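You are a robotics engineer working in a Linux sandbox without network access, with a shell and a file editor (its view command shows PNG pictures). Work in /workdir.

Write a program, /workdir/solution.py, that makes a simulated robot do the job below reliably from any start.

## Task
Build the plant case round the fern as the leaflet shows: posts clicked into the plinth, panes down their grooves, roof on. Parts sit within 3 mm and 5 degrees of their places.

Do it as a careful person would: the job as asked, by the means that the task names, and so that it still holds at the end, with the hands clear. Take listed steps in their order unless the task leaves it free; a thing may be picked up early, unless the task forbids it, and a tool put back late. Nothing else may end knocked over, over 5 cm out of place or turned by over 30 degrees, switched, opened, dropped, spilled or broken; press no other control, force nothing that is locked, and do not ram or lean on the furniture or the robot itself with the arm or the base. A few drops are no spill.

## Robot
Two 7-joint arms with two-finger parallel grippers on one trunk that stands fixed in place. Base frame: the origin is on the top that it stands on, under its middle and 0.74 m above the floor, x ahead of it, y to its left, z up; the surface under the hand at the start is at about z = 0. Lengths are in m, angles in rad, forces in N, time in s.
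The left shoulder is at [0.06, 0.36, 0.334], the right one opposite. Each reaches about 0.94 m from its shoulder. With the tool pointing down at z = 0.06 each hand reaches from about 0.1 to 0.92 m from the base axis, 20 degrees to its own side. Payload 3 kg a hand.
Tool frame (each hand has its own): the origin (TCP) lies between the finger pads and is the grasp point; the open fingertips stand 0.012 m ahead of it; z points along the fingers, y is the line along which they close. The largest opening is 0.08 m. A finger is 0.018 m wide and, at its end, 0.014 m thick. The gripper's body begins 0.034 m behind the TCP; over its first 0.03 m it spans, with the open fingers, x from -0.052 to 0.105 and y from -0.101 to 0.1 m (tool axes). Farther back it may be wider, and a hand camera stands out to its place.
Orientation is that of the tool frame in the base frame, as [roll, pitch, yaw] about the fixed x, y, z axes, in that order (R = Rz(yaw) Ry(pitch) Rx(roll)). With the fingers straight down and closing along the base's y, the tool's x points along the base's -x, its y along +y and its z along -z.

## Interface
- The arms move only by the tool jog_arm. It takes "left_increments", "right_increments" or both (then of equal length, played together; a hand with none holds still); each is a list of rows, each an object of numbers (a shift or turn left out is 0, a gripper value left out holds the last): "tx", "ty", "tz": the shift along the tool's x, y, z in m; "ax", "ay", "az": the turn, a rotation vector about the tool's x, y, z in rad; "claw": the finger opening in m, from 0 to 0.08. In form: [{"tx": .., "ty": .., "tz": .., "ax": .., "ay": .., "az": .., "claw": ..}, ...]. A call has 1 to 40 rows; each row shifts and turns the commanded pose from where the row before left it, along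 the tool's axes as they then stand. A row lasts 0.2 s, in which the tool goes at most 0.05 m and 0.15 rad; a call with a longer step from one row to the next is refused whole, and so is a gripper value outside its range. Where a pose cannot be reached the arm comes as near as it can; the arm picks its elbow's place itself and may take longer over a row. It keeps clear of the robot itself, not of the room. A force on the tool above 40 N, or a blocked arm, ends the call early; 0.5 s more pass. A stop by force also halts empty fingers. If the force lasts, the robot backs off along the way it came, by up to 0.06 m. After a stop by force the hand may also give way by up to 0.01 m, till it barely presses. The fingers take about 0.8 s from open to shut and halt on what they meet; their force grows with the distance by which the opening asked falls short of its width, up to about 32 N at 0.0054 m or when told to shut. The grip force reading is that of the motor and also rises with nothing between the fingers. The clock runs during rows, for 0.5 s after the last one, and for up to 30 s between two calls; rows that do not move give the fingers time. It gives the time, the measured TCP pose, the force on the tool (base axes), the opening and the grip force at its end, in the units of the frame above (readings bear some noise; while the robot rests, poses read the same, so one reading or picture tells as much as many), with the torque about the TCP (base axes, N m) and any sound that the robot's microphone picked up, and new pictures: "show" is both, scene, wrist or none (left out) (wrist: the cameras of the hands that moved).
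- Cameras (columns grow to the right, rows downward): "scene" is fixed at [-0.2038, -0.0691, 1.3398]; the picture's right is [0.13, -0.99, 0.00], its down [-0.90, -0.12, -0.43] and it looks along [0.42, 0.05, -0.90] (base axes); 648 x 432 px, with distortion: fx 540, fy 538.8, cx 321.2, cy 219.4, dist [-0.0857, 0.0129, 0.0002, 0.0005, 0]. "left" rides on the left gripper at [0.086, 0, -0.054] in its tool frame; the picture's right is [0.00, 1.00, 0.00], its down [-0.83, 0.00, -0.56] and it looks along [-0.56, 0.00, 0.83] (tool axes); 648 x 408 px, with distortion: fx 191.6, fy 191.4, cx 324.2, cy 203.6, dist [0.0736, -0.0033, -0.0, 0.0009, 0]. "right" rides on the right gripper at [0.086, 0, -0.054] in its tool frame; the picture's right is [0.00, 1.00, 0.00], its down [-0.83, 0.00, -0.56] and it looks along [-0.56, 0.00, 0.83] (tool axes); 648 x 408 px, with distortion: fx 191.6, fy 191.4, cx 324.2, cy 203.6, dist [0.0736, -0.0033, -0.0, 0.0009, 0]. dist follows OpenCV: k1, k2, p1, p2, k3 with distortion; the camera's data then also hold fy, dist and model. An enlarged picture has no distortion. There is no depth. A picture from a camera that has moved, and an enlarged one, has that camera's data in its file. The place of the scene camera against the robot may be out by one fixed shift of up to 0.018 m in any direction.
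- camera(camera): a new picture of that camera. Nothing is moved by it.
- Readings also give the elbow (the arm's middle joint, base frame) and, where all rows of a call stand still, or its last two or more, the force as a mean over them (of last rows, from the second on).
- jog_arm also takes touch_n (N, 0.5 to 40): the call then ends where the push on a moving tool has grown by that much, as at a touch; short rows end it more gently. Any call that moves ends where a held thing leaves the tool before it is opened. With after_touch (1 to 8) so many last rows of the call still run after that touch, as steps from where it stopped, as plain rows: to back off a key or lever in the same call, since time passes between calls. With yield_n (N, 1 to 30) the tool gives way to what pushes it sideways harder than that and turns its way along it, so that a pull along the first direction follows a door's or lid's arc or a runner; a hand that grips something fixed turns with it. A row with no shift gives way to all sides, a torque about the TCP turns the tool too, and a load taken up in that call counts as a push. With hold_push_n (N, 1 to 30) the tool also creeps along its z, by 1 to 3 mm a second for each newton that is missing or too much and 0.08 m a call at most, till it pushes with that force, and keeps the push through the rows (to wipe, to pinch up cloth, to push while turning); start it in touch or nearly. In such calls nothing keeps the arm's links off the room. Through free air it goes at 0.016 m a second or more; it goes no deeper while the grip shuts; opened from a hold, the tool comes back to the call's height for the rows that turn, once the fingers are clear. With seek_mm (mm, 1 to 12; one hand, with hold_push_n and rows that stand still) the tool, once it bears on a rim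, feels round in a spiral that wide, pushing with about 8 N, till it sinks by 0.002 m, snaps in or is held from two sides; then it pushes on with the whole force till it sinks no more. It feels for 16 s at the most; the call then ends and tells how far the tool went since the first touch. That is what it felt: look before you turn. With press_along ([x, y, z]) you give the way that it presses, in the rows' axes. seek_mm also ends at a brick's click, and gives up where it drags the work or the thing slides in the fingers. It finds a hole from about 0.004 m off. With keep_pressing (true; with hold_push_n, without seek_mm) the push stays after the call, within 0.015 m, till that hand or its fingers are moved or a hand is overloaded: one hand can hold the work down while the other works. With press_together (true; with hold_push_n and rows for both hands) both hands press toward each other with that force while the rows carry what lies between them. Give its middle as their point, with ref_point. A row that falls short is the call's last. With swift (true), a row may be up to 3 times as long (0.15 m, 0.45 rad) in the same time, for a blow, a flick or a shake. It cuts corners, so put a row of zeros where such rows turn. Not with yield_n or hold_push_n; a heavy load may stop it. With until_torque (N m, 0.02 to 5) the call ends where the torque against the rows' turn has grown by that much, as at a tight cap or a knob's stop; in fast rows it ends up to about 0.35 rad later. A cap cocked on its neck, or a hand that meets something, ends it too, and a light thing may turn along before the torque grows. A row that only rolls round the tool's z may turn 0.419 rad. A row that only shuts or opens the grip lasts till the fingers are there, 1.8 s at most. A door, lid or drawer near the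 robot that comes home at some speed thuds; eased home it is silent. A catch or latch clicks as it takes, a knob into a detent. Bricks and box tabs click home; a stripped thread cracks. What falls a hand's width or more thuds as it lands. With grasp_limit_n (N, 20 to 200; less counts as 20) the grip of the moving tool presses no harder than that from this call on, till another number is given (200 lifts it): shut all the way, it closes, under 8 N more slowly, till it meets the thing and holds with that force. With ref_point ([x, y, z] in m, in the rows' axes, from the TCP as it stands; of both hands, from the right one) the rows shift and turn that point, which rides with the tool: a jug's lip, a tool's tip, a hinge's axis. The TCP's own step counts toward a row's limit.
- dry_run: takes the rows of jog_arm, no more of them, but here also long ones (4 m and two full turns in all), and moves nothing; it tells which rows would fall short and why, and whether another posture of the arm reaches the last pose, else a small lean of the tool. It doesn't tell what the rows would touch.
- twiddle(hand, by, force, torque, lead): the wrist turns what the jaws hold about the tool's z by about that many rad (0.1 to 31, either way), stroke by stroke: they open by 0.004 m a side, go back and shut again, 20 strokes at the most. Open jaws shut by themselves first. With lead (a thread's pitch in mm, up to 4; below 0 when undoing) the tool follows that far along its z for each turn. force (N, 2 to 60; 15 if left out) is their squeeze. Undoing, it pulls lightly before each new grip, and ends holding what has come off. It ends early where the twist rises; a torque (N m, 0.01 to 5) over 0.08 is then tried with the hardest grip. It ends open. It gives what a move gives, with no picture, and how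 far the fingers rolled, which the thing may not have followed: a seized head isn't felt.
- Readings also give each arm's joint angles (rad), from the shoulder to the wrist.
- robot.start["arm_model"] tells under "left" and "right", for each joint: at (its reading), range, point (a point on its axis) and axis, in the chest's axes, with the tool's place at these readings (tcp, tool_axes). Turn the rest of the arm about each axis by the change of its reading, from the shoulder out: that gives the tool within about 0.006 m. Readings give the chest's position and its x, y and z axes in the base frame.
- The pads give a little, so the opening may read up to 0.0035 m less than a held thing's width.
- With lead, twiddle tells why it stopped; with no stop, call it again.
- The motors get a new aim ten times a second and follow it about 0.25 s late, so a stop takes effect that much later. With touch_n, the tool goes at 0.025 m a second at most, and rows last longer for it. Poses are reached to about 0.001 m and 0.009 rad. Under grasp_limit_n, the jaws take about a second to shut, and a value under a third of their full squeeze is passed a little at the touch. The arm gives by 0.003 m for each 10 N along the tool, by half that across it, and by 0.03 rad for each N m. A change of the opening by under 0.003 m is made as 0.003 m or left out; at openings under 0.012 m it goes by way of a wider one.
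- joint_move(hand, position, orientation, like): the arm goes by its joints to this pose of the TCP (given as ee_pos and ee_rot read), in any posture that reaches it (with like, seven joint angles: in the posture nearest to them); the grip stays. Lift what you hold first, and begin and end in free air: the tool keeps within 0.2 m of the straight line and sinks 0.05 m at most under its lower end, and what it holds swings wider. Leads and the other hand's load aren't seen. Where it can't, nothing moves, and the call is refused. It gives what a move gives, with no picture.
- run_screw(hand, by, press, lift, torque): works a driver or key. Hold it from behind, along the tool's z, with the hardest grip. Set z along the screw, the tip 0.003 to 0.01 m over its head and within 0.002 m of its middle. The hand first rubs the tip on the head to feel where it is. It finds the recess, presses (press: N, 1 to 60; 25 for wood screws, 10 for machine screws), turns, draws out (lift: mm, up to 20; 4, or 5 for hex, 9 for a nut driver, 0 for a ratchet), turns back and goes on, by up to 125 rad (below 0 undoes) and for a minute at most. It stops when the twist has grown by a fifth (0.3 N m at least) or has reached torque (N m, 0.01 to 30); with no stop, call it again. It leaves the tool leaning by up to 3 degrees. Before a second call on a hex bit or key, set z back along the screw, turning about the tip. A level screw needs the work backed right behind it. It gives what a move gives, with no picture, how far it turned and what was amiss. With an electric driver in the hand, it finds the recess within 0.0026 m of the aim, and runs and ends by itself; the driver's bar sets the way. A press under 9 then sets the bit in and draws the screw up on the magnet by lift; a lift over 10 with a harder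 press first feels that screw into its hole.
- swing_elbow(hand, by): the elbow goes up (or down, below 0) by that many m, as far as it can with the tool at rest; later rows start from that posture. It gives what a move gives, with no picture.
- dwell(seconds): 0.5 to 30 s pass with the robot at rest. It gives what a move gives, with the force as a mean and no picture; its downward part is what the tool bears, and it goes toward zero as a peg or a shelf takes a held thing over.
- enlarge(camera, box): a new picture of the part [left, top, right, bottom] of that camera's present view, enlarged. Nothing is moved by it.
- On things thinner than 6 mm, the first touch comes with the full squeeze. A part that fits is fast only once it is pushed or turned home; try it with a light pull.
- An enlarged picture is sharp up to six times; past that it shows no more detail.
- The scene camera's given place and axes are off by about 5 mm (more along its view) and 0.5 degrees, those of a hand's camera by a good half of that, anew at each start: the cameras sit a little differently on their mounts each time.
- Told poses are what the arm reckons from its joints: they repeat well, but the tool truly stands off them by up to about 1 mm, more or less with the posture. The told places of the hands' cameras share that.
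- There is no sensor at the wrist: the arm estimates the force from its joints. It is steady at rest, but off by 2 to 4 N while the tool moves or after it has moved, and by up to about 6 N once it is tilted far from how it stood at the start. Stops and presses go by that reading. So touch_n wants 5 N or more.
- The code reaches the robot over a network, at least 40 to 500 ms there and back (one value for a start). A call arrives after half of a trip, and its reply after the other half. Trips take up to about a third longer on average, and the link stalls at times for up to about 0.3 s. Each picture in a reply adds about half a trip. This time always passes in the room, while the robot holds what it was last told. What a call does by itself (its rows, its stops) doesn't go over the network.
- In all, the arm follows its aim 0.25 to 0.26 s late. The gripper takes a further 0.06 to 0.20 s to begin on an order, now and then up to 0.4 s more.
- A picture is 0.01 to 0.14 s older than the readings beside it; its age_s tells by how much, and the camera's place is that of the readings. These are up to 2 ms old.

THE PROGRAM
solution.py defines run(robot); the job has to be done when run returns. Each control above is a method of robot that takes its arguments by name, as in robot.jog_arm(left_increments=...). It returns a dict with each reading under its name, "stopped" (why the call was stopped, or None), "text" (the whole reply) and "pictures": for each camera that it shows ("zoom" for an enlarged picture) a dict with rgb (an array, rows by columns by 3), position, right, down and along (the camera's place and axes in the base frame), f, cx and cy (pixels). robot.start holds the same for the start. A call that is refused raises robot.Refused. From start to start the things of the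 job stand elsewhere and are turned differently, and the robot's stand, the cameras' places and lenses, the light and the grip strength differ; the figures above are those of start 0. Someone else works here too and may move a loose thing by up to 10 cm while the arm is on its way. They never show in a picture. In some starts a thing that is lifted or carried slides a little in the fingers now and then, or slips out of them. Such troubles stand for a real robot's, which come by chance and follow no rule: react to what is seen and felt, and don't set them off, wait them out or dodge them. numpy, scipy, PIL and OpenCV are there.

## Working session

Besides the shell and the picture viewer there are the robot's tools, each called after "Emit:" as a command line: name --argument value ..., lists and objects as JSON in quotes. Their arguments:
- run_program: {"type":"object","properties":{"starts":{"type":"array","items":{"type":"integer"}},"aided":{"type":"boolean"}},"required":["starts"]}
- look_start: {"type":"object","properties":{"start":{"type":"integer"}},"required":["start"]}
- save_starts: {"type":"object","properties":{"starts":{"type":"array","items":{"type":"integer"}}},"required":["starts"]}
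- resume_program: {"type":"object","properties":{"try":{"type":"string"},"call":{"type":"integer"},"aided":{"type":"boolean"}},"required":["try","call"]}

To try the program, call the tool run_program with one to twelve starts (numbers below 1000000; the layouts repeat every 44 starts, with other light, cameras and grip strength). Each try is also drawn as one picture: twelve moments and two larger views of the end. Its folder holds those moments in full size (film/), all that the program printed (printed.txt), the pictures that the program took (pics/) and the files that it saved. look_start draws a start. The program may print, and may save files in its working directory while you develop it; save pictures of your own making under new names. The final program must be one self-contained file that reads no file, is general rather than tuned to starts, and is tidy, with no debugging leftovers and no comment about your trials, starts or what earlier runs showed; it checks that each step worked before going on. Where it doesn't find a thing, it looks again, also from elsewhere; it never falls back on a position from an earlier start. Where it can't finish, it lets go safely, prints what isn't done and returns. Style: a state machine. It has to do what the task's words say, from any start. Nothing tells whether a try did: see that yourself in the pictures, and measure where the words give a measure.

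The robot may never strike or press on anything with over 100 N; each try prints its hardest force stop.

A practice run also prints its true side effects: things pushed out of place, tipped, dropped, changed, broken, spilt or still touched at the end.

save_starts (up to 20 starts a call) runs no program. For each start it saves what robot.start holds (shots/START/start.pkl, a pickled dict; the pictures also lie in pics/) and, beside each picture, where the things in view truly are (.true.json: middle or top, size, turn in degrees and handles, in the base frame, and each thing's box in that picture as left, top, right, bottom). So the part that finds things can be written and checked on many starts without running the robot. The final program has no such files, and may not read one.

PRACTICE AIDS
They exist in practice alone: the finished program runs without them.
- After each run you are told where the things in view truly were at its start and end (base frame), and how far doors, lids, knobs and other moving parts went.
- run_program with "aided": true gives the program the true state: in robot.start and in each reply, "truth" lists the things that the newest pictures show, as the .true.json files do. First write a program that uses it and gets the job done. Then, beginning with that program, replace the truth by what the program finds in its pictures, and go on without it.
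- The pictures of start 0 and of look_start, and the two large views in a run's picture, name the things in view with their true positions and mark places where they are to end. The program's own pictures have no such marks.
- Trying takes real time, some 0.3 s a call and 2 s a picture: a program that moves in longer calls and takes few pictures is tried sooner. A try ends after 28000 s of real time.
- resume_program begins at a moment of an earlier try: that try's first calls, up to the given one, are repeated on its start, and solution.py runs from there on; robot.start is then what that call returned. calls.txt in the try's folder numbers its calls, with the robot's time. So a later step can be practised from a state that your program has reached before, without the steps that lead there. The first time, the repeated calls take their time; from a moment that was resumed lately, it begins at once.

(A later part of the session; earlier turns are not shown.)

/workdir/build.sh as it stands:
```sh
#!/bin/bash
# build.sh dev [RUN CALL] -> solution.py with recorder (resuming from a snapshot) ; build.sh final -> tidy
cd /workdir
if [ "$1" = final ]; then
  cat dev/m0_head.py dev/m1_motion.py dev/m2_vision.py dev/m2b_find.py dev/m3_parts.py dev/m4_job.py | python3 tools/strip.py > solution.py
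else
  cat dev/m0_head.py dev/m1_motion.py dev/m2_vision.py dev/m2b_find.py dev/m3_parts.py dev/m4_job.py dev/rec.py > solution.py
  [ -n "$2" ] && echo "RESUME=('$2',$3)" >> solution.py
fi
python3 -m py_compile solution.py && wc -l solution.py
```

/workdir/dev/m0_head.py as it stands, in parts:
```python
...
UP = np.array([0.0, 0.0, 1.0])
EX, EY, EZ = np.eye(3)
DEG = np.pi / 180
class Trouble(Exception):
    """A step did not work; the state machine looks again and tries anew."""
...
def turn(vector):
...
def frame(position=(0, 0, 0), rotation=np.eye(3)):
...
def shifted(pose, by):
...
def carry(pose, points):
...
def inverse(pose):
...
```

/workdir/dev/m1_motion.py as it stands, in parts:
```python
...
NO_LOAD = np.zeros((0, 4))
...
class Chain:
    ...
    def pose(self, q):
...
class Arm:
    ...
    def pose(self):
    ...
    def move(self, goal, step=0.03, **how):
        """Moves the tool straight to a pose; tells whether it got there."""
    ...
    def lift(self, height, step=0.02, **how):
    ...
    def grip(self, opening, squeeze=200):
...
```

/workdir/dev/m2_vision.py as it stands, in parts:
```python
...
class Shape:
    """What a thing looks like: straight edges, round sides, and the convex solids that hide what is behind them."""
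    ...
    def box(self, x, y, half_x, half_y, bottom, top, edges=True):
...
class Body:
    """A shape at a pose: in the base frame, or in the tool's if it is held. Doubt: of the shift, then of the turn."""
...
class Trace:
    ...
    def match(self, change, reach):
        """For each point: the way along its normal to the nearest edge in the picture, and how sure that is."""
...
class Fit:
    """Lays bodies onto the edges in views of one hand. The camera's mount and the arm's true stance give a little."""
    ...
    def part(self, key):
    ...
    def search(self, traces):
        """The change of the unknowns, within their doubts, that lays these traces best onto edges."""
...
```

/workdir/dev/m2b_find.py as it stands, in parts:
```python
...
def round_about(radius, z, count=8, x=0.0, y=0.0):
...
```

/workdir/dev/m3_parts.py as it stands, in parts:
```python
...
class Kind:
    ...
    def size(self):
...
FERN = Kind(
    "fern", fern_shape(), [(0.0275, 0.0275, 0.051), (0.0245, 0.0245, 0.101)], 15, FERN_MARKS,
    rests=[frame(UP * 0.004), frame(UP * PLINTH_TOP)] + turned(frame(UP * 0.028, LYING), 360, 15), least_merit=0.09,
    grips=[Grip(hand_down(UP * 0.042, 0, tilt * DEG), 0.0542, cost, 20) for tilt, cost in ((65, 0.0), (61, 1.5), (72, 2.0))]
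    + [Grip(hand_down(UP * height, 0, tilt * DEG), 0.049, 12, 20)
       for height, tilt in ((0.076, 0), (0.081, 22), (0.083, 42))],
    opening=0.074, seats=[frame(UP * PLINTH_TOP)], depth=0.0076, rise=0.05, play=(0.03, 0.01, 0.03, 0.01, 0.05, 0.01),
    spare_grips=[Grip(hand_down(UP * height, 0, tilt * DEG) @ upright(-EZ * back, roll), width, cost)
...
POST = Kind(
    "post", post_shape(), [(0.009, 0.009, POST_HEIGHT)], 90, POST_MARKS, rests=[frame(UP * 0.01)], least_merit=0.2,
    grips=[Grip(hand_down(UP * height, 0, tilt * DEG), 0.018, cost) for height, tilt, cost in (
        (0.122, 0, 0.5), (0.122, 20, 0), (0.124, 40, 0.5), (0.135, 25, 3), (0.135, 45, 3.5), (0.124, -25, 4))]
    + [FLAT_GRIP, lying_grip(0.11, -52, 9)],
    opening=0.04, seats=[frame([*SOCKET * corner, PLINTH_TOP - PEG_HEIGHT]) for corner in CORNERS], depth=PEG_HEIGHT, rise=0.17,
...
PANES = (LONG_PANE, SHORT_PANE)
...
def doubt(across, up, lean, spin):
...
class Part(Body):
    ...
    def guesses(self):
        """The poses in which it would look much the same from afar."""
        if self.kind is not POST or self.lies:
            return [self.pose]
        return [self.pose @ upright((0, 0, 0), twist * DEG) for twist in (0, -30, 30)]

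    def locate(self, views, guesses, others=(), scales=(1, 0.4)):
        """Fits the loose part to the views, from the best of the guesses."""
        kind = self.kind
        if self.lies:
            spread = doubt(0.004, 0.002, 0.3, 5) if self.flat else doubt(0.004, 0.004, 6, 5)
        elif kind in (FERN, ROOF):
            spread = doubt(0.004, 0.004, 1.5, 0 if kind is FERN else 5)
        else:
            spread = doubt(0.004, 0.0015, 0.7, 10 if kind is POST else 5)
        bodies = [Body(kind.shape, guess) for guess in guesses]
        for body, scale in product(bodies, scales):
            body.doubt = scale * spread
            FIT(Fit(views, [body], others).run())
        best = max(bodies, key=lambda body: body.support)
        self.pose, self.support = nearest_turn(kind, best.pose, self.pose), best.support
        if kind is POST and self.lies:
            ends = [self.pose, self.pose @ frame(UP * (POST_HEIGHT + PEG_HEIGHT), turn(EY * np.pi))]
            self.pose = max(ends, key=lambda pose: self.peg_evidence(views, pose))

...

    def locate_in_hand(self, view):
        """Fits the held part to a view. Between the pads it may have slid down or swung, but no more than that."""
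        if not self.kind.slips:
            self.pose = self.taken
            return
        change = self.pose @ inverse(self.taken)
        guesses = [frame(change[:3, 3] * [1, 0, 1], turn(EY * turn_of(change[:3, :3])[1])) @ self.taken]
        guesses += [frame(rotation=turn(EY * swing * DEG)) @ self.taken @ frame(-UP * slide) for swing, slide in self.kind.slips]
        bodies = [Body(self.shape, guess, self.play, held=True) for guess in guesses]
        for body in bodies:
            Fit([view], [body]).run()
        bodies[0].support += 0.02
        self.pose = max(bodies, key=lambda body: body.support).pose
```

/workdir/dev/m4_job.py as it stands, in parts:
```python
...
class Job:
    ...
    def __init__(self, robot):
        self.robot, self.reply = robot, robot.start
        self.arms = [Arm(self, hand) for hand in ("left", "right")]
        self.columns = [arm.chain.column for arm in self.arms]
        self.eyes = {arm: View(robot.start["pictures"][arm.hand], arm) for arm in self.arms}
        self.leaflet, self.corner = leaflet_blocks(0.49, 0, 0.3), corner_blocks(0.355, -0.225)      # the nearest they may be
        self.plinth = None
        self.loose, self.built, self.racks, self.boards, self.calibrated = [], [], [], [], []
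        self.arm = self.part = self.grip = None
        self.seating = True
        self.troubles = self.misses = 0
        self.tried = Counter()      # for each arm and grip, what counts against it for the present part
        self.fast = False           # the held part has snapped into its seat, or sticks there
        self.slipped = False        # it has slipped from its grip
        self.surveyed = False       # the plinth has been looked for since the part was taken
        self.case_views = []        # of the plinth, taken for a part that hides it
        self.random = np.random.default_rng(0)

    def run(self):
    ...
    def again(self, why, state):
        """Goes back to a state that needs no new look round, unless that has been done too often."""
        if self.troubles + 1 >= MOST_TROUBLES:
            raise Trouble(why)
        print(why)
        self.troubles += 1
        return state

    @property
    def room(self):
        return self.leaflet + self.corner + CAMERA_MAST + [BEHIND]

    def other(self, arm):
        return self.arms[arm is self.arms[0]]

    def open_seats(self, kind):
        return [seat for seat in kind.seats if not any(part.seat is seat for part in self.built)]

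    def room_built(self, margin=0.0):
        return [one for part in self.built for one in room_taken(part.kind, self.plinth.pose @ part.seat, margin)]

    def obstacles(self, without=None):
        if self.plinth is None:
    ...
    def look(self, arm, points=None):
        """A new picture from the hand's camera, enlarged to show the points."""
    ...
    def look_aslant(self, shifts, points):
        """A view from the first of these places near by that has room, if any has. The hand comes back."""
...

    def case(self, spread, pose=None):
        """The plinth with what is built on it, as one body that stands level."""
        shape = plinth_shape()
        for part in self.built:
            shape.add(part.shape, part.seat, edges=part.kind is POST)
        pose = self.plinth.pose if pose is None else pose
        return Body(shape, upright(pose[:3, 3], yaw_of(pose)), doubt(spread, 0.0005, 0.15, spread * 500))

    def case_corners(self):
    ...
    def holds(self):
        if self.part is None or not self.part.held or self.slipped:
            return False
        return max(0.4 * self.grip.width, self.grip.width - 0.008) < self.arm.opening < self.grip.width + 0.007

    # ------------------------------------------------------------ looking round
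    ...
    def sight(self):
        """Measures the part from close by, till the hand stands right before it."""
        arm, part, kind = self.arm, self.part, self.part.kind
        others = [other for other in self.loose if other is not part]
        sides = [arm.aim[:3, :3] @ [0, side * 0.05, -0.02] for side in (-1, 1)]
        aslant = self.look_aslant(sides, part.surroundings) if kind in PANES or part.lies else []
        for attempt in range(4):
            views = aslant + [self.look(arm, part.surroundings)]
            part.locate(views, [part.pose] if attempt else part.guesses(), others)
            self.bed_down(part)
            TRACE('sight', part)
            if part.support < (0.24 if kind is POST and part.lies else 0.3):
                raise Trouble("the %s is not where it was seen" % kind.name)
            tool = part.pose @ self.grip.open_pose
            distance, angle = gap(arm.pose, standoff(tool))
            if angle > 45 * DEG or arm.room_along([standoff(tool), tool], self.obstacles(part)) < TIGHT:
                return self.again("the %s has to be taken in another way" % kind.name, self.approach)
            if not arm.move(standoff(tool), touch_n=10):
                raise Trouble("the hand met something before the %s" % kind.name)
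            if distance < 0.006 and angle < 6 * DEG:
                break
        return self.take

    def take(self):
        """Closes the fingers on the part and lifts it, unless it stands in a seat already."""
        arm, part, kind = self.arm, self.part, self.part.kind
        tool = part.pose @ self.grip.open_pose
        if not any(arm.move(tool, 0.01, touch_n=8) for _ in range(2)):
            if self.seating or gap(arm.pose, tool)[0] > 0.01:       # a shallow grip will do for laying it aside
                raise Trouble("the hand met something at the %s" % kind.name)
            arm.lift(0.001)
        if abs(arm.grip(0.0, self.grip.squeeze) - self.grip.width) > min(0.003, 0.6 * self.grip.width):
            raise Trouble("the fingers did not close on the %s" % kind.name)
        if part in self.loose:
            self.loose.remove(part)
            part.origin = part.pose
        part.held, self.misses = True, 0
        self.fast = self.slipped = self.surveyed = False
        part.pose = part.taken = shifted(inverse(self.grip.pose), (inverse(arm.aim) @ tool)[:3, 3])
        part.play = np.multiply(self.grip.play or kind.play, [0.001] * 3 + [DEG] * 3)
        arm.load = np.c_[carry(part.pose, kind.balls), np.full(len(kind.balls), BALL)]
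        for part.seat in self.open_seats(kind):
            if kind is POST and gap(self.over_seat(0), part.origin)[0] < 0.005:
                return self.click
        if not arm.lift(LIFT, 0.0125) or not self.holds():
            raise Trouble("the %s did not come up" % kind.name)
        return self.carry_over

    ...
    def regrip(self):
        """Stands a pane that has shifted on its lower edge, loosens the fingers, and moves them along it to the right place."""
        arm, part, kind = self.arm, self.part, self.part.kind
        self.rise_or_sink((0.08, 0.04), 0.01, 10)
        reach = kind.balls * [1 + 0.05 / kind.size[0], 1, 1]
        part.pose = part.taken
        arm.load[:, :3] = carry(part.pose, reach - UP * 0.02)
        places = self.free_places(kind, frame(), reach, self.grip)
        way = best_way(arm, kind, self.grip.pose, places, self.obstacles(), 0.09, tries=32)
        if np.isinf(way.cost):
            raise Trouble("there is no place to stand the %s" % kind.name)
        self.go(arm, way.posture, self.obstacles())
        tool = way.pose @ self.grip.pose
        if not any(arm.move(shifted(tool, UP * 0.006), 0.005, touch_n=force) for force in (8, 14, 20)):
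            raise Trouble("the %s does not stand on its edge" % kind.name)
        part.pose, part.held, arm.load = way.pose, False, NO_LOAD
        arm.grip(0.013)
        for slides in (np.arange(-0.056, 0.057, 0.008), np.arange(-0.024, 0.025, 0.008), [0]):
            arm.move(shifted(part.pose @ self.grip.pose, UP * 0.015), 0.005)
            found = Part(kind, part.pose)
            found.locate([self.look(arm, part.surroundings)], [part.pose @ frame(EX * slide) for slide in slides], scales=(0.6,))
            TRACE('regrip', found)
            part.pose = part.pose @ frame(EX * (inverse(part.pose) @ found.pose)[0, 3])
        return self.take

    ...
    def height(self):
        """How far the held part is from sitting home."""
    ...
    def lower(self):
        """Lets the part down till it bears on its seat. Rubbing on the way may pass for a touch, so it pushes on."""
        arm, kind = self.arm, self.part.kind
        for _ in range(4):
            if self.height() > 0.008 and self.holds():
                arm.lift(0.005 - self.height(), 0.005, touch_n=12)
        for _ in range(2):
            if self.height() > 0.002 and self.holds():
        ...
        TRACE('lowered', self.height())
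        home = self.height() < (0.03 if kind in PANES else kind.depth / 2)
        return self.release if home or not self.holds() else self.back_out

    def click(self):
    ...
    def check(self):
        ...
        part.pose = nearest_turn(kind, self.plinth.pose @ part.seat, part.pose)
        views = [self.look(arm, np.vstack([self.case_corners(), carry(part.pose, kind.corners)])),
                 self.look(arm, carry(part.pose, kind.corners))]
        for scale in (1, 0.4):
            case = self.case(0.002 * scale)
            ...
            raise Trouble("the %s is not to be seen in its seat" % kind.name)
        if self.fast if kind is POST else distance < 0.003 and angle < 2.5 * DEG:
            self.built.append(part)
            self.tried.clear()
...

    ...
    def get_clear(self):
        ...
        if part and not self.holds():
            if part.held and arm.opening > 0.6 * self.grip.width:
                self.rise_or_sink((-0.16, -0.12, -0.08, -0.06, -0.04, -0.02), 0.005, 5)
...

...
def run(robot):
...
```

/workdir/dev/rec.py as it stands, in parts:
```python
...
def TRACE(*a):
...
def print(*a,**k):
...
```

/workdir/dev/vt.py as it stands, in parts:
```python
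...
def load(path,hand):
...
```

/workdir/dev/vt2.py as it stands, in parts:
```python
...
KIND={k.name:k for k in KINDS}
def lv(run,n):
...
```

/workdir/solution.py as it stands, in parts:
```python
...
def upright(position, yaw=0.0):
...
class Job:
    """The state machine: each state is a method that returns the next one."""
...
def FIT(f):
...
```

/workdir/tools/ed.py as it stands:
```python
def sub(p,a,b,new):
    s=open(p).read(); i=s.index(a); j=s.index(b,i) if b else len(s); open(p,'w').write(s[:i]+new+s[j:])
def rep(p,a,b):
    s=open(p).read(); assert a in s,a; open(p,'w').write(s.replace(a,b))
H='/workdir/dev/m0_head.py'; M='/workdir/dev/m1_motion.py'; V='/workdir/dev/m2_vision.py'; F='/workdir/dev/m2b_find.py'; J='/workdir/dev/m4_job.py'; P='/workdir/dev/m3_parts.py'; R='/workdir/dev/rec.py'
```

```bash
cd /workdir && cp -r dev bak/034 2>/dev/null; cat > /tmp/e.py <<'EOF'
exec(open('/workdir/tools/ed.py').read())
rep(J,'''        self.fast = False           # the held part has snapped into its seat, or sticks there
''','''        self.width = 0.0            # the opening with which the held part was gripped
        self.fast = False           # it has been felt to sit in its seat, or sticks there
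''')
rep(J,'''        return max(0.4 * self.grip.width, self.grip.width - 0.008) < self.arm.opening < self.grip.width + 0.007
''','''        return max(0.4 * self.width, self.width - 0.003) < self.arm.opening < self.width + 0.007
''')
rep(J,'''        if abs(arm.grip(0.0, self.grip.squeeze) - self.grip.width) > min(0.003, 0.6 * self.grip.width):
''','''        self.width = arm.grip(0.0, self.grip.squeeze)
        if abs(self.width - self.grip.width) > min(0.003, 0.6 * self.grip.width):
''')
rep(J,"part.held and arm.opening > 0.6 * self.grip.width","part.held and arm.opening > 0.6 * self.width")
# aslant helper
rep(J,'''    def case(self, spread, pose=None):''','''    def look_sideways(self, points):
        return self.look_aslant([self.arm.aim[:3, :3] @ [0, side * 0.05, -0.02] for side in (-1, 1)], points)

    def case(self, spread, pose=None):''')
rep(J,'''        sides = [arm.aim[:3, :3] @ [0, side * 0.05, -0.02] for side in (-1, 1)]
        aslant = self.look_aslant(sides, part.surroundings) if kind in PANES or part.lies else []
''','''        aslant = self.look_sideways(part.surroundings) if kind in PANES or part.lies or part.may_lean else []
''')
rep(J,'''        home = self.height() < (0.03 if kind in PANES else kind.depth / 2)
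        return self.release if home or not self.holds() else self.back_out
''','''        self.fast = self.holds() and self.height() < (0.03 if kind in PANES else kind.depth / 2)
        return self.release if self.fast or not self.holds() else self.back_out
''')
rep(J,'''        views = [self.look(arm, np.vstack([self.case_corners(), carry(part.pose, kind.corners)])),
                 self.look(arm, carry(part.pose, kind.corners))]
''','''        both = np.vstack([self.case_corners(), carry(part.pose, kind.corners)])
        views = self.look_sideways(both) if kind is FERN else []
        views += [self.look(arm, both), self.look(arm, carry(part.pose, kind.corners))]
''')
rep(J,'''        if self.fast if kind is POST else distance < 0.003 and angle < 2.5 * DEG:
''','''        looks_right = kind is POST or distance < 0.003 and angle < 2.5 * DEG
        if looks_right and (self.fast or kind not in (FERN, POST)):
''')
rep(P,"depth=0.0076, rise=0.05,","depth=0.0076, rise=0.075,")
rep(P,'''    @property
    def surroundings(self):''','''    @property
    def may_lean(self):
        """A fern on the plinth may stand with one edge on the ring."""
        return self.kind is FERN and not self.lies and self.pose[2, 3] > 0.015

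    @property
    def surroundings(self):''')
rep(P,'''        if self.kind is not POST or self.lies:
            return [self.pose]
''','''        if self.may_lean:
            leans = [frame(rotation=turn(15 * DEG * np.array(axis))) for axis in round_about(1, 0)]
            return [self.pose] + [self.pose @ frame(UP * 0.04) @ lean @ frame(-UP * 0.037) for lean in leans]
        if self.kind is not POST or self.lies:
            return [self.pose]
''')
rep(P,"spread = doubt(0.004, 0.004, 1.5, 0 if kind is FERN else 5)","spread = doubt(0.004, 0.004, 4 if self.may_lean else 1.5, 0 if kind is FERN else 5)")
sub(J,'''        tool = way.pose @ self.grip.pose
        if not any(arm.move(shifted(tool, UP * 0.006)''','''        return self.take

    # ------------------------------------------------------------ seating''','''        self.level_out((way.pose @ self.grip.pose)[2, 3] + 0.006)
        part.pose = shifted(way.pose, (arm.aim - way.pose @ self.grip.pose)[:3, 3] * [1, 1, 0])
        part.held, arm.load = False, NO_LOAD
        arm.grip(0.013)
        for slides in (np.arange(-0.04, 0.065, 0.008), np.arange(-0.024, 0.025, 0.008), [0]):
            arm.move(shifted(part.pose @ self.grip.pose, UP * 0.015), 0.005)
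            slide = part.slide_along(self.look(arm, part.surroundings), slides)
            TRACE('regrip', slide)
            part.pose = part.pose @ frame(EX * slide)
        return self.take

    def level_out(self, height):
        """Presses the held pane down till the hand is this high. One that bears on a corner is rolled over that."""
        arm, side = self.arm, 1
        for _ in range(12):
            arm.lift(height - arm.aim[2, 3], 0.005, touch_n=12)
            start = arm.aim
            if not self.holds():
                break
            if start[2, 3] < height + 0.003:
                return
            arm.move(shifted(start, min(0.008, start[2, 3] - height) * (3 * side * arm.ahead - UP)), 0.005, touch_n=12)
            if arm.aim[2, 3] > start[2, 3] - 0.003:
                side = -side
        if not self.holds() or arm.aim[2, 3] > height + 0.01:
            raise Trouble("the %s does not stand on its edge" % self.part.kind.name)

''')
rep(J,'''            raise Trouble("the %s does not stand on its edge" % self.part.kind.name)

        return self.take

''','''            raise Trouble("the %s does not stand on its edge" % self.part.kind.name)

''')
rep(P,'''    def locate_in_hand(self, view):''','''    def slide_along(self, view, slides):
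        """How far along itself a pane that is seen end on stands from its pose: the most edge found tells."""
        bodies = [Body(self.shape, self.pose @ frame(EX * slide), doubt(0.0024, 0.0009, 0.7, 1)) for slide in slides]
        for body in bodies:
            Fit([view], [body]).run()
        return (inverse(self.pose) @ max(bodies, key=lambda body: body.seen * (body.support - 0.2)).pose)[0, 3]

    def locate_in_hand(self, view):''')
EOF
python3 /tmp/e.py && ./build.sh dev; cat tools/sup.py; sed -n '/def regrip/,/def carry_over/p' dev/m4_job.py
```

```text
2075 solution.py
#!/usr/bin/env python3
# sup.py GLOB : supports of held parts in 'both' traces, by kind and state, split by true error
import sys,glob,re,numpy as np,collections
D=collections.defaultdict(list)
for run in sorted(glob.glob('/workdir/runs/'+sys.argv[1])):
    try: L=open(run+'/log.txt').read().split('\n')
    except: continue
    st=None
    for i,l in enumerate(L):
        m=re.match(r'(\d+) (\w+)',l)
        if m: st=m.group(2); n=m.group(1)
        m=re.search(r'# both <case.*sup ([\d.]+)/\d+> <([a-z ]+) held.*sup ([\d.]+)/(\d+)',l)
        if m:
            t=[x for x in L[i+1:i+3] if 'truth' in x and 'plinth' not in x]
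            e=np.linalg.norm([float(v) for v in re.search(r'mine-true \[(.*?)\]',t[0]).group(1).split()]) if t else 0
            D[m.group(2),st,e>4].append((float(m.group(3)),run[14:]+':'+n,round(e)))
for k in sorted(D):
    v=sorted(D[k]); s=[x[0] for x in v]
    print(k,len(v),np.percentile(s,[0,2,10,50,90,100]).round(2),v[:3] if not k[2] else v[-3:])
    def regrip(self):
        """Stands a pane that has shifted on its lower edge, loosens the fingers, and moves them along it to the right place."""
        arm, part, kind = self.arm, self.part, self.part.kind
        self.rise_or_sink((0.08, 0.04), 0.01, 10)
        reach = kind.balls * [1 + 0.05 / kind.size[0], 1, 1]
        part.pose = part.taken
        arm.load[:, :3] = carry(part.pose, reach - UP * 0.02)
        places = self.free_places(kind, frame(), reach, self.grip)
        way = best_way(arm, kind, self.grip.pose, places, self.obstacles(), 0.09, tries=32)
        if np.isinf(way.cost):
            raise Trouble("there is no place to stand the %s" % kind.name)
        self.go(arm, way.posture, self.obstacles())
        self.level_out((way.pose @ self.grip.pose)[2, 3] + 0.006)
        part.pose = shifted(way.pose, (arm.aim - way.pose @ self.grip.pose)[:3, 3] * [1, 1, 0])
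        part.held, arm.load = False, NO_LOAD
        arm.grip(0.013)
        for slides in (np.arange(-0.04, 0.065, 0.008), np.arange(-0.024, 0.025, 0.008), [0]):
            arm.move(shifted(part.pose @ self.grip.pose, UP * 0.015), 0.005)
            slide = part.slide_along(self.look(arm, part.surroundings), slides)
            TRACE('regrip', slide)
            part.pose = part.pose @ frame(EX * slide)
        return self.take

    def level_out(self, height):
        """Presses the held pane down till the hand is this high. One that bears on a corner is rolled over that."""
        arm, side = self.arm, 1
        for _ in range(12):
            arm.lift(height - arm.aim[2, 3], 0.005, touch_n=12)
            start = arm.aim
            if not self.holds():
                break
            if start[2, 3] < height + 0.003:
                return
            arm.move(shifted(start, min(0.008, start[2, 3] - height) * (3 * side * arm.ahead - UP)), 0.005, touch_n=12)
            if arm.aim[2, 3] > start[2, 3] - 0.003:
                side = -side
        if not self.holds() or arm.aim[2, 3] > height + 0.01:
            raise Trouble("the %s does not stand on its edge" % self.part.kind.name)

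    # ------------------------------------------------------------ seating a part

    def carry_over(self):
```

```bash
cd /workdir && cat > dev/t_rail.py <<'EOF'
exec(open('/workdir/dev/vt2.py').read())
import sys,re
def one(run,n):
    v=lv(run,n); k=KIND[v.state['part'][0]]
    p=Part(k,inverse(k.grips[0].pose)); p.taken=p.pose; p.held=True; p.play=np.multiply(k.play,[.001]*3+[DEG]*3)
    p.locate_in_hand(v); p.doubt=p.play*.3; f=Fit([v],[p]).run()
    sh=Shape(); sh.box(0,0,k.size[0]-.0073,.0039,.1175,.1301)
    r=Body(sh,p.pose,p.play*.01,held=True); Fit([v],[r],[p]).run()
    return p,r
for run in sorted(glob.glob('/workdir/runs/'+sys.argv[1])):
    L=open(run+'/log.txt').read().split('\n'); run=run[14:]
    for i,l in enumerate(L):
        m=re.match(r'(\d+) carry_over (enlarge|camera)',l)
        if m and 'pane held' in L[i+1]:
            t=[x for x in L[i+2:i+4] if 'truth' in x and 'plinth' not in x]
            p,r=one(run,int(m.group(1)))
            print(run,m.group(1),p.kind.name[:5],'sup %.2f/%.0f rail %.2f/%.1f'%(p.support,p.seen,r.support,r.seen),t and re.search(r'tilt \d+ mine-true \[.*?\]',t[0]).group(0))
EOF
python3 dev/t_rail.py '034*' ; python3 dev/t_rail.py '032_start3*'
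```

```text
034_start19 173 long  sup 0.33/16 rail 0.36/7.5 tilt 1 mine-true [-27.8  -9.7   7.9]
034_start19 220 long  sup 0.24/16 rail 0.30/6.5 tilt 0 mine-true [18.2  6.8  0.3]
034_start19 240 long  sup 0.26/15 rail 0.33/6.5 tilt 0 mine-true [18.2  5.7  0.1]
034_start19 260 long  sup 0.24/15 rail 0.32/6.5 tilt 1 mine-true [18.5  6.3  1.1]
034_start19 279 long  sup 0.24/16 rail 0.32/6.3 tilt 1 mine-true [18.7  6.9  0.5]
034_start19 298 long  sup 0.23/16 rail 0.30/6.2 tilt 0 mine-true [19.2  6.4  0.3]
034_start22 206 long  sup 0.21/15 rail 0.33/5.0 tilt 0 mine-true [ 2.5 13.  -3.3]
034_start22 223 long  sup 0.51/15 rail 0.32/5.8 tilt 30 mine-true [-1.7 -5.3 19.6]
034_start22 313 long  sup 0.50/14 rail 0.34/5.8 tilt 35 mine-true [-0.9 -1.  20.4]
034_start22 334 long  sup 0.56/14 rail 0.39/6.1 tilt 35 mine-true [-0.9 -0.  21. ]
034_start22 355 long  sup 0.54/14 rail 0.36/6.1 tilt 35 mine-true [-0.8  0.1 20.7]
034_start22 406 long  sup 0.39/10 rail 0.34/7.4 tilt 0 mine-true [ 5.9 19.6 17. ]
034_start22 448 long  sup 0.61/14 rail 0.62/5.5 tilt 0 mine-true [-0.1 -0.7 -0.7]
034_start31 246 long  sup 0.19/14 rail 0.23/5.9 tilt 1 mine-true [-17.9 -12.7   0.4]
034_start31 263 long  sup 0.56/15 rail 0.57/6.0 tilt 0 mine-true [0.2 0.7 0.8]
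034_start31 293 long  sup 0.39/16 rail 0.21/5.5 tilt 0 mine-true [23.3 11.8 -3.3]
034_start31 314 long  sup 0.55/15 rail 0.55/6.2 tilt 0 mine-true [0.4 0.2 1.4]
034_start31 372 short sup 0.19/21 rail 0.39/5.2 tilt 0 mine-true [ 13.1 -17.1   6. ]
034_start31 389 short sup 0.52/17 rail 0.64/7.3 tilt 0 mine-true [-0.2  0.3  0.6]
034_start31 420 short sup 0.39/21 rail 0.52/8.3 tilt 0 mine-true [-22.7  33.    1.3]
034_start31 441 short sup 0.49/17 rail 0.67/7.0 tilt 0 mine-true [-0.9  0.4 -0.5]
034_start32 177 long  sup 0.33/23 rail 0.38/6.2 tilt 0 mine-true [ 29.6 -45.4  -3.7]
034_start32 229 long  sup 0.18/16 rail 0.29/6.0 tilt 0 mine-true [ 11.7 -15.2   0.5]
034_start32 246 long  sup 0.50/15 rail 0.55/5.8 tilt 0 mine-true [0.1 1.  0.1]
032_start30 240 long  sup 0.51/16 rail 0.60/6.7 tilt 0 mine-true [-2.2 -1.1 -0.6]
032_start30 277 long  sup 0.52/15 rail 0.62/6.0 tilt 0 mine-true [2.1 0.6 0.1]
032_start30 303 short sup 0.57/18 rail 0.63/6.4 tilt 0 mine-true [-1.6  4.1 -0.5]
032_start30 335 short sup 0.51/17 rail 0.68/6.4 tilt 0 mine-true [-0.7  1.3  1. ]
032_start34 178 long  sup 0.54/15 rail 0.50/6.3 tilt 0 mine-true [ 0.1 -0.   0.8]
032_start34 207 long  sup 0.57/15 rail 0.56/5.9 tilt 0 mine-true [-0.8 -0.6  0.3]
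032_start34 240 short sup 0.51/16 rail 0.68/6.1 tilt 0 mine-true [-0.1  2.5 -0.1]
032_start34 270 short sup 0.53/15 rail 0.68/6.1 tilt 0 mine-true [-0.2  1.2  0.9]
032_start35 208 long  sup 0.56/14 rail 0.57/5.6 tilt 0 mine-true [ 1.2 -0.2 -0.7]
032_start35 238 long  sup 0.54/14 rail 0.57/5.6 tilt 1 mine-true [ 1.3 -0.1  0. ]
032_start35 270 short sup 0.48/17 rail 0.68/6.9 tilt 0 mine-true [0.8 1.  0.3]
032_start35 303 short sup 0.41/17 rail 0.50/6.8 tilt 0 mine-true [-0.   0.7  1. ]
032_start36 176 long  sup 0.56/14 rail 0.61/5.6 tilt 0 mine-true [-0.2 -0.3  0.3]
032_start36 205 long  sup 0.52/14 rail 0.56/5.6 tilt 1 mine-true [-0.1  0.1  0.5]
032_start36 238 short sup 0.60/18 rail 0.73/6.9 tilt 0 mine-true [-0.3  1.   0.7]
032_start36 267 short sup 0.64/18 rail 0.75/6.9 tilt 0 mine-true [-0.2  1.9 -0. ]
032_start38 169 long  sup 0.54/15 rail 0.54/6.4 tilt 0 mine-true [-0.9  0.7  0.5]
032_start38 201 long  sup 0.59/14 rail 0.73/5.6 tilt 0 mine-true [ 0.2  1.  -0.1]
032_start38 231 short sup 0.57/17 rail 0.73/6.8 tilt 0 mine-true [0.7 0.2 0.3]
032_start38 260 short sup 0.64/17 rail 0.75/6.8 tilt 0 mine-true [1.4 0.9 1.3]
032_start39 232 long  sup 0.47/15 rail 0.43/6.4 tilt 1 mine-true [-0.4 -0.5  0.1]
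032_start39 265 long  sup 0.51/15 rail 0.67/6.0 tilt 0 mine-true [-0.3  1.9 -0.8]
032_start39 312 short sup 0.31/19 rail 0.42/8.5 tilt 11 mine-true [-40.  -10.6  11.2]
032_start39 450 short sup 0.22/19 rail 0.29/8.8 tilt 1 mine-true [-53.8 -11.5   2.9]
032_start39 606 short sup 0.28/22 rail 0.33/7.6 tilt 10 mine-true [-59.3 -13.9  -6.5]
032_start39 754 short sup 0.30/26 rail 0.36/7.6 tilt 8 mine-true [-56.8 -14.4  -0.1]
032_start39 916 short sup 0.31/26 rail 0.50/5.6 tilt 3 mine-true [-68.4 -15.5   5.6]
032_start39 1074 short sup 0.24/26 rail 0.41/8.3 tilt 5 mine-true [-44.5 -10.2   9.6]
032_start39 1233 short sup 0.42/19 rail 0.50/7.6 tilt 25 mine-true [-60.  -14.3 -23.8]
032_start39 1374 short sup 0.33/19 rail 0.25/5.6 tilt 34 mine-true [ 61.2  12.3 -37.2]
032_start39 1527 short sup 0.39/16 rail 0.43/4.5 tilt 46 mine-true [ 54.7  11.4 -43.4]
```

```bash
cd /workdir && ls runs/034_start22/s*.pkl | head -4; python3 - <<'EOF'
import pickle
S=pickle.load(open('/workdir/runs/034_start22/s057.pkl','rb')); print(S['built'],[k for k,p in S['loose']])
EOF
./build.sh dev 034_start22 57 && cat >> solution.py <<'EOF'
UNTIL=1; FIRST='again_fern'
def again_fern(j):
    f=j.built.pop(); f.pose=upright((.414,.0216,.0233),1.23); j.loose.append(f); return j.approach
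Job.again_fern=again_fern
EOF
```

```text
runs/034_start22/s031.pkl
runs/034_start22/s057.pkl
runs/034_start22/s082.pkl
runs/034_start22/s106.pkl
[(0, 0, array([[ 0.33153559, -0.94339925, -0.0090556 ,  0.41399623],
       [ 0.94336748,  0.33137267,  0.01580963,  0.0215712 ],
       [-0.01191401, -0.01378422,  0.99983401,  0.02329493],
       [ 0.        ,  0.        ,  0.        ,  1.        ]]))] [4, 1, 1, 1, 1, 2, 2, 3, 3]
2076 solution.py
```

Emit:
resume_program --try "034_start22" --call 57 --aided true

```text
start 22: the program ran to its end; ended at 209 s after 36 calls; force stops 0; side effects: none; picture: runs/035_start22/film.png
truly, at the start (base frame, m): slate plinth middle [0.413, 0.018, 0.015], turned 71.0 degrees; potted button fern middle [0.073, -0.192, 0.051], turned -162.0 degrees; long pane middle [0.488, -0.275, 0.075], turned -90.0 degrees; short pane middle [0.323, -0.275, 0.075], turned -90.0 degrees; short pane middle [0.378, -0.275, 0.075], turned -90.0 degrees; long pane middle [0.433, -0.275, 0.075], turned -90.0 degrees; hipped roof middle [0.44, 0.383, 0.047], turned 62.0 degrees; corner post middle [0.262, 0.435, 0.087], turned -91.0 degrees; corner post middle [0.261, 0.365, 0.087], turned -91.0 degrees; corner post middle [0.26, 0.295, 0.087], turned -91.0 degrees; corner post middle [0.258, 0.225, 0.087], turned -91.0 degrees; case leaflet middle [0.64, 0.03, 0.133], turned -90.0 degrees; left case parts board middle [0.365, 0.328, 0.014], turned -91.0 degrees; potted snake plant middle [0.653, 0.585, 0.289], turned 90.0 degrees; yellow cloth middle [0.448, 0.648, 0.025], its own corners [[0.516, 0.712, 0.001], [0.461, 0.628, 0.001], [0.366, 0.516, 0.001], [0.409, 0.741, 0.004]], 25% lying open; right case parts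 board middle [0.37, -0.275, 0.019], turned -90.0 degrees
truly, at the end (base frame, m): slate plinth middle [0.413, 0.018, 0.015], turned 71.0 degrees; potted button fern middle [0.414, 0.019, 0.073], turned 176.0 degrees; long pane middle [0.488, -0.275, 0.075], turned -90.0 degrees; short pane middle [0.323, -0.275, 0.075], turned -90.0 degrees; short pane middle [0.378, -0.275, 0.075], turned -90.0 degrees; long pane middle [0.433, -0.275, 0.075], turned -90.0 degrees; hipped roof middle [0.44, 0.383, 0.047], turned 62.0 degrees; corner post middle [0.262, 0.435, 0.087], turned -91.0 degrees; corner post middle [0.261, 0.365, 0.087], turned -91.0 degrees; corner post middle [0.26, 0.295, 0.087], turned -91.0 degrees; corner post middle [0.258, 0.225, 0.087], turned -91.0 degrees; case leaflet middle [0.64, 0.03, 0.133], turned -90.0 degrees; right case parts board middle [0.37, -0.275, 0.019], turned -90.0 degrees; left case parts board middle [0.365, 0.328, 0.014], turned -91.0 degrees
the fern has to be taken in another way
enough
t 207.2 calls 93 cpu 11 MB 319
```

```bash
cd /workdir && python3 tools/lg.py 035_start22 | cut -c1-200
```

```text
0 # plan fern right 2.0452 [0. 0. 42.] rot [180. -65. 180.] 
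64 # sight <fern [416.7 8.8 27.9] rot [-10.48 13.44 68.01] sup 0.64/0> 
64 truth potted button fern [0.413, 0.021, 0.077] yaw -112.0 tilt 17 mine-true [-0.5 1.9 -0.8] yaw 68.0 tilt 17.0 
64!! the fern has to be taken in another way 
64 # plan fern left 2.2025 [0. 0. 42.] rot [180. -65. 180.] 
71 # sight <fern [416.8 6.6 28.4] rot [-1.84 -17.44 -65.38] sup 0.75/0> 
71 truth potted button fern [0.413, 0.021, 0.077] yaw -112.0 tilt 17 mine-true [-1. -0. -0.4] yaw -65.4 tilt 17.5 
80 # both <case sup 0.57/17> <fern held [-38.1 0. 17.8] rot [180. 65. -180.] sup 0.47/11> 
80 truth potted button fern [0.413, 0.02, 0.148] yaw 176.0 tilt 1 mine-true [-0. -0.3 -0.9] yaw -139.1 tilt 0.1 
83 # both <case sup 0.62/26> <fern held [-38.1 0. 17.8] rot [180. 65. -180.] sup 0.47/11> 
83 truth potted button fern [0.414, 0.019, 0.087] yaw 176.0 tilt 1 mine-true [-0.3 -0.6 -1.2] yaw -139.1 tilt 0.1 
85 # hover <fern held [-38.1 0. 17.8] rot [180. 65. -180.] sup 0.47/11> [-0.0686 0.2824 0.0307] 
85 truth potted button fern [0.414, 0.019, 0.085] yaw 176.0 tilt 1 mine-true [-0.2 -0.9 -1.2] yaw -139.1 tilt 0.1 
86 enter jog left t 198.5 [0.4138, 0.018, 0.0636] [3.14, -1.136, 0.714] F [-1.1, 0.6, 2.4] o 0.0544 {'touch_n': 6, 'e': '-0.1 0.2 2.4'} stopped in row 8 (left hand): touch 
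86 # entered 0.0077 
86 # lowered -0.0001 
93 # check <case sup 0.61/65> <fern [413.3 18.5 21.6] rot [0.04 -1.35 -139.16] sup 0.70/68> [0.2 -0.6 -0.1] rot [-0.11 -1.29 0.] 
93 truth potted button fern [0.414, 0.019, 0.073] yaw 176.0 tilt 0 mine-true [0.2 0.3 -0.9] yaw -139.2 tilt 1.4 
93!! enough 
93!! t 207.2 calls 93 cpu 11 MB 319 
```

```bash
cd /workdir && cat > tools/strip.py <<'EOF'
#!/usr/bin/env python3
# stdin -> stdout: drops the development hooks
import sys,re
out=[]
for l in sys.stdin.read().split('\n'):
    if re.match(r'\s*TRACE\(.*\)$',l) or l.strip()=='self.last = traces': continue
    l=re.sub(r'^(\s*)FIT\((.*)\)$',r'\1\2',l)
    assert 'TRACE' not in l and 'FIT(' not in l,l
    out.append(l)
sys.stdout.write('\n'.join(out))
EOF
./build.sh final && awk 'length>130' solution.py | wc -l && python3 -m pyflakes solution.py 2>&1 | head; ./build.sh dev && echo "OFFSET=[-0.04,-0.025,0.02,0.035]" >> solution.py
```

```text
1959 solution.py
3
python3.13: No module named pyflakes
2075 solution.py
```

Emit:
run_program --starts '[19,22,32,42]' --aided true

```text
start 19: the program ran to its end; ended at 700 s after 430 calls; force stops 0; side effects: none; picture: runs/036_start19/film.png
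truly, at the start (base frame, m): slate plinth middle [0.407, -0.105, 0.015], turned -160.0 degrees; potted button fern middle [0.251, -0.149, 0.027], turned -179.0 degrees; long pane middle [0.489, -0.375, 0.075], turned -90.0 degrees; short pane middle [0.324, -0.375, 0.075], turned -90.0 degrees; short pane middle [0.379, -0.375, 0.075], turned -90.0 degrees; long pane middle [0.434, -0.375, 0.075], turned -90.0 degrees; hipped roof middle [0.408, 0.19, 0.047], turned 105.0 degrees; corner post middle [0.228, 0.333, 0.087], turned -83.0 degrees; corner post middle [0.236, 0.264, 0.087], turned -83.0 degrees; corner post middle [0.245, 0.194, 0.087], turned -83.0 degrees; corner post middle [0.254, 0.125, 0.087], turned -83.0 degrees; case leaflet middle [0.646, -0.063, 0.133], turned -90.0 degrees; right case parts board middle [0.37, -0.375, 0.019], turned -90.0 degrees; potted snake plant middle [0.652, 0.485, 0.289], turned 90.0 degrees; left case parts board middle [0.345, 0.242, 0.014], turned -83.0 degrees
truly, at the end (base frame, m): slate plinth middle [0.407, -0.105, 0.015], turned -159.0 degrees; potted button fern middle [0.407, -0.105, 0.073], turned 54.0 degrees; long pane middle [0.386, -0.049, 0.088], turned 20.0 degrees; short pane middle [0.332, -0.135, 0.088], turned -69.0 degrees; short pane middle [0.481, -0.077, 0.088], turned 111.0 degrees; long pane middle [0.429, -0.162, 0.088], turned 21.0 degrees; hipped roof middle [0.407, -0.106, 0.188], turned 21.0 degrees; corner post middle [0.353, -0.19, 0.082], turned -159.0 degrees; corner post middle [0.311, -0.078, 0.082], turned 111.0 degrees; corner post middle [0.46, -0.021, 0.082], turned -69.0 degrees; corner post middle [0.503, -0.133, 0.082], turned -159.0 degrees
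test offset -0.04
the long pane has shifted in the fingers
test offset 0.02
the long pane has shifted in the fingers
test offset 0.035
take: the hand met something at the short pane
test offset -0.04
the short pane has shifted in the fingers
test offset -0.04
the short pane has shifted in the fingers
the case is built
t 700.2 calls 430 cpu 96 MB 447

start 22: the program ran to its end; ended at 839 s after 411 calls; force stops 0; side effects: none; picture: runs/036_start22/film.png
truly, at the start (base frame, m): slate plinth middle [0.413, 0.018, 0.015], turned 71.0 degrees; potted button fern middle [0.073, -0.192, 0.051], turned -162.0 degrees; long pane middle [0.488, -0.275, 0.075], turned -90.0 degrees; short pane middle [0.323, -0.275, 0.075], turned -90.0 degrees; short pane middle [0.378, -0.275, 0.075], turned -90.0 degrees; long pane middle [0.433, -0.275, 0.075], turned -90.0 degrees; hipped roof middle [0.44, 0.383, 0.047], turned 62.0 degrees; corner post middle [0.262, 0.435, 0.087], turned -91.0 degrees; corner post middle [0.261, 0.365, 0.087], turned -91.0 degrees; corner post middle [0.26, 0.295, 0.087], turned -91.0 degrees; corner post middle [0.258, 0.225, 0.087], turned -91.0 degrees; case leaflet middle [0.64, 0.03, 0.133], turned -90.0 degrees; left case parts board middle [0.365, 0.328, 0.014], turned -91.0 degrees; potted snake plant middle [0.653, 0.585, 0.289], turned 90.0 degrees; yellow cloth middle [0.448, 0.648, 0.025], its own corners [[0.516, 0.712, 0.001], [0.461, 0.628, 0.001], [0.366, 0.516, 0.001], [0.409, 0.741, 0.004]], 25% lying open; right case parts board middle [0.37, -0.275, 0.019], turned -90.0 degrees
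truly, at the end (base frame, m): slate plinth middle [0.413, 0.018, 0.015], turned 71.0 degrees; potted button fern middle [0.413, 0.017, 0.073], turned -120.0 degrees; long pane middle [0.356, 0.039, 0.088], turned -109.0 degrees; short pane middle [0.387, -0.058, 0.088], turned -19.0 degrees; short pane middle [0.44, 0.093, 0.088], turned -19.0 degrees; long pane middle [0.469, -0.001, 0.088], turned -109.0 degrees; hipped roof middle [0.413, 0.017, 0.188], turned 71.0 degrees; corner post middle [0.33, -0.038, 0.082], turned 71.0 degrees; corner post middle [0.443, -0.077, 0.082], turned 161.0 degrees; corner post middle [0.382, 0.114, 0.082], turned 161.0 degrees; corner post middle [0.496, 0.074, 0.082], turned 161.0 degrees
test offset -0.04
the long pane has shifted in the fingers
test offset 0.02
the long pane has shifted in the fingers
test offset 0.035
the short pane has shifted in the fingers
test offset -0.025
the short pane has shifted in the fingers
the case is built
t 839.1 calls 411 cpu 89 MB 448

start 32: the program ran to its end; ended at 658 s after 417 calls; force stops 0; side effects: none; picture: runs/036_start32/film.png
truly, at the start (base frame, m): slate plinth middle [0.3, 0.015, 0.015], turned -55.0 degrees; potted button fern middle [0.148, -0.224, 0.051], turned 60.0 degrees; long pane middle [0.488, -0.275, 0.075], turned -90.0 degrees; short pane middle [0.323, -0.275, 0.075], turned -90.0 degrees; short pane middle [0.378, -0.275, 0.075], turned -90.0 degrees; long pane middle [0.433, -0.275, 0.075], turned -90.0 degrees; hipped roof middle [0.427, 0.357, 0.047], turned -89.0 degrees; corner post middle [0.238, 0.437, 0.087], turned -88.0 degrees; corner post middle [0.241, 0.367, 0.087], turned -88.0 degrees; corner post middle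 [0.243, 0.297, 0.087], turned -88.0 degrees; corner post middle [0.245, 0.227, 0.087], turned -88.0 degrees; case leaflet middle [0.643, 0.055, 0.133], turned -91.0 degrees; left case parts board middle [0.347, 0.336, 0.014], turned -88.0 degrees; potted snake plant middle [0.653, 0.585, 0.289], turned 90.0 degrees; yellow cloth middle [0.448, 0.648, 0.025], its own corners [[0.516, 0.712, 0.001], [0.461, 0.628, 0.001], [0.366, 0.516, 0.001], [0.409, 0.741, 0.004]], 25% lying open; right case parts board middle [0.37, -0.275, 0.019], turned -90.0 degrees
truly, at the end (base frame, m): slate plinth middle [0.3, 0.015, 0.015], turned -55.0 degrees; potted button fern middle [0.3, 0.013, 0.073], turned 50.0 degrees; long pane middle [0.348, 0.049, 0.088], turned -55.0 degrees; short pane middle [0.345, -0.051, 0.088], turned -145.0 degrees; short pane middle [0.254, 0.08, 0.088], turned 35.0 degrees; long pane middle [0.25, -0.019, 0.088], turned -55.0 degrees; hipped roof middle [0.3, 0.014, 0.188], turned -55.0 degrees; corner post middle [0.205, 0.046, 0.082], turned -145.0 degrees; corner post middle [0.303, 0.115, 0.082], turned -145.0 degrees; corner post middle [0.296, -0.085, 0.082], turned 125.0 degrees; corner post middle [0.394, -0.017, 0.082], turned -55.0 degrees
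test offset -0.04
the long pane has shifted in the fingers
test offset 0.02
the long pane has shifted in the fingers
test offset 0.035
the short pane has shifted in the fingers
the short pane has shifted in the fingers
the short pane has shifted in the fingers
test offset -0.025
the short pane has shifted in the fingers
the case is built
t 657.9 calls 417 cpu 93 MB 447

start 42: the program ran to its end; ended at 778 s after 427 calls; force stops 0; side effects: none; picture: runs/036_start42/film.png
truly, at the start (base frame, m): slate plinth middle [0.329, -0.017, 0.015], turned 83.0 degrees; potted button fern middle [0.101, -0.216, 0.051], turned -135.0 degrees; long pane middle [0.488, -0.325, 0.075], turned -90.0 degrees; short pane middle [0.323, -0.325, 0.075], turned -90.0 degrees; short pane middle [0.378, -0.325, 0.075], turned -90.0 degrees; long pane middle [0.433, -0.325, 0.075], turned -90.0 degrees; hipped roof middle [0.392, 0.339, 0.047], turned -148.0 degrees; corner post middle [0.251, 0.384, 0.087], turned -90.0 degrees; corner post middle [0.251, 0.314, 0.087], turned -90.0 degrees; corner post middle [0.25, 0.244, 0.087], turned -90.0 degrees; corner post middle [0.249, 0.174, 0.087], turned -90.0 degrees; left case parts board middle [0.355, 0.278, 0.014], turned -90.0 degrees; case leaflet middle [0.643, -0.021, 0.133], turned -89.0 degrees; right case parts board middle [0.37, -0.325, 0.019], turned -90.0 degrees; potted snake plant middle [0.653, 0.535, 0.289], turned 90.0 degrees; yellow cloth middle [0.448, 0.598, 0.025], its own corners [[0.516, 0.662, 0.001], [0.461, 0.578, 0.001], [0.366, 0.466, 0.001], [0.409, 0.691, 0.004]], 25% lying open
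truly, at the end (base frame, m): slate plinth middle [0.33, -0.016, 0.015], turned 84.0 degrees; potted button fern middle [0.33, -0.016, 0.073], turned -141.0 degrees; long pane middle [0.481, 0.044, 0.003], turned -94.0 degrees; short pane middle [0.323, -0.325, 0.075], turned -90.0 degrees; short pane middle [0.378, -0.325, 0.075], turned -90.0 degrees; long pane middle [0.447, -0.011, 0.019], turned 15.0 degrees; hipped roof middle [0.392, 0.339, 0.047], turned -148.0 degrees; corner post middle [0.279, 0.07, 0.082], turned 174.0 degrees; corner post middle [0.262, -0.089, 0.082], turned 84.0 degrees; corner post middle [0.398, 0.057, 0.082], turned 174.0 degrees; corner post middle [0.381, -0.102, 0.082], turned -6.0 degrees; right case parts board middle [0.37, -0.325, 0.019], turned -90.0 degrees
test offset -0.04
the long pane has shifted in the fingers
take: the hand met something at the long pane
test offset 0.02
the long pane has shifted in the fingers
take: the hand met something at the long pane
approach: no long pane is to be seen
approach: no long pane is to be seen
approach: no long pane is to be seen
approach: no long pane is to be seen
approach: no long pane is to be seen
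approach: no long pane is to be seen
approach: no long pane is to be seen
approach: no long pane is to be seen
not done: long pane, long pane, short pane, short pane, roof
t 778.1 calls 427 cpu 116 MB 447
```

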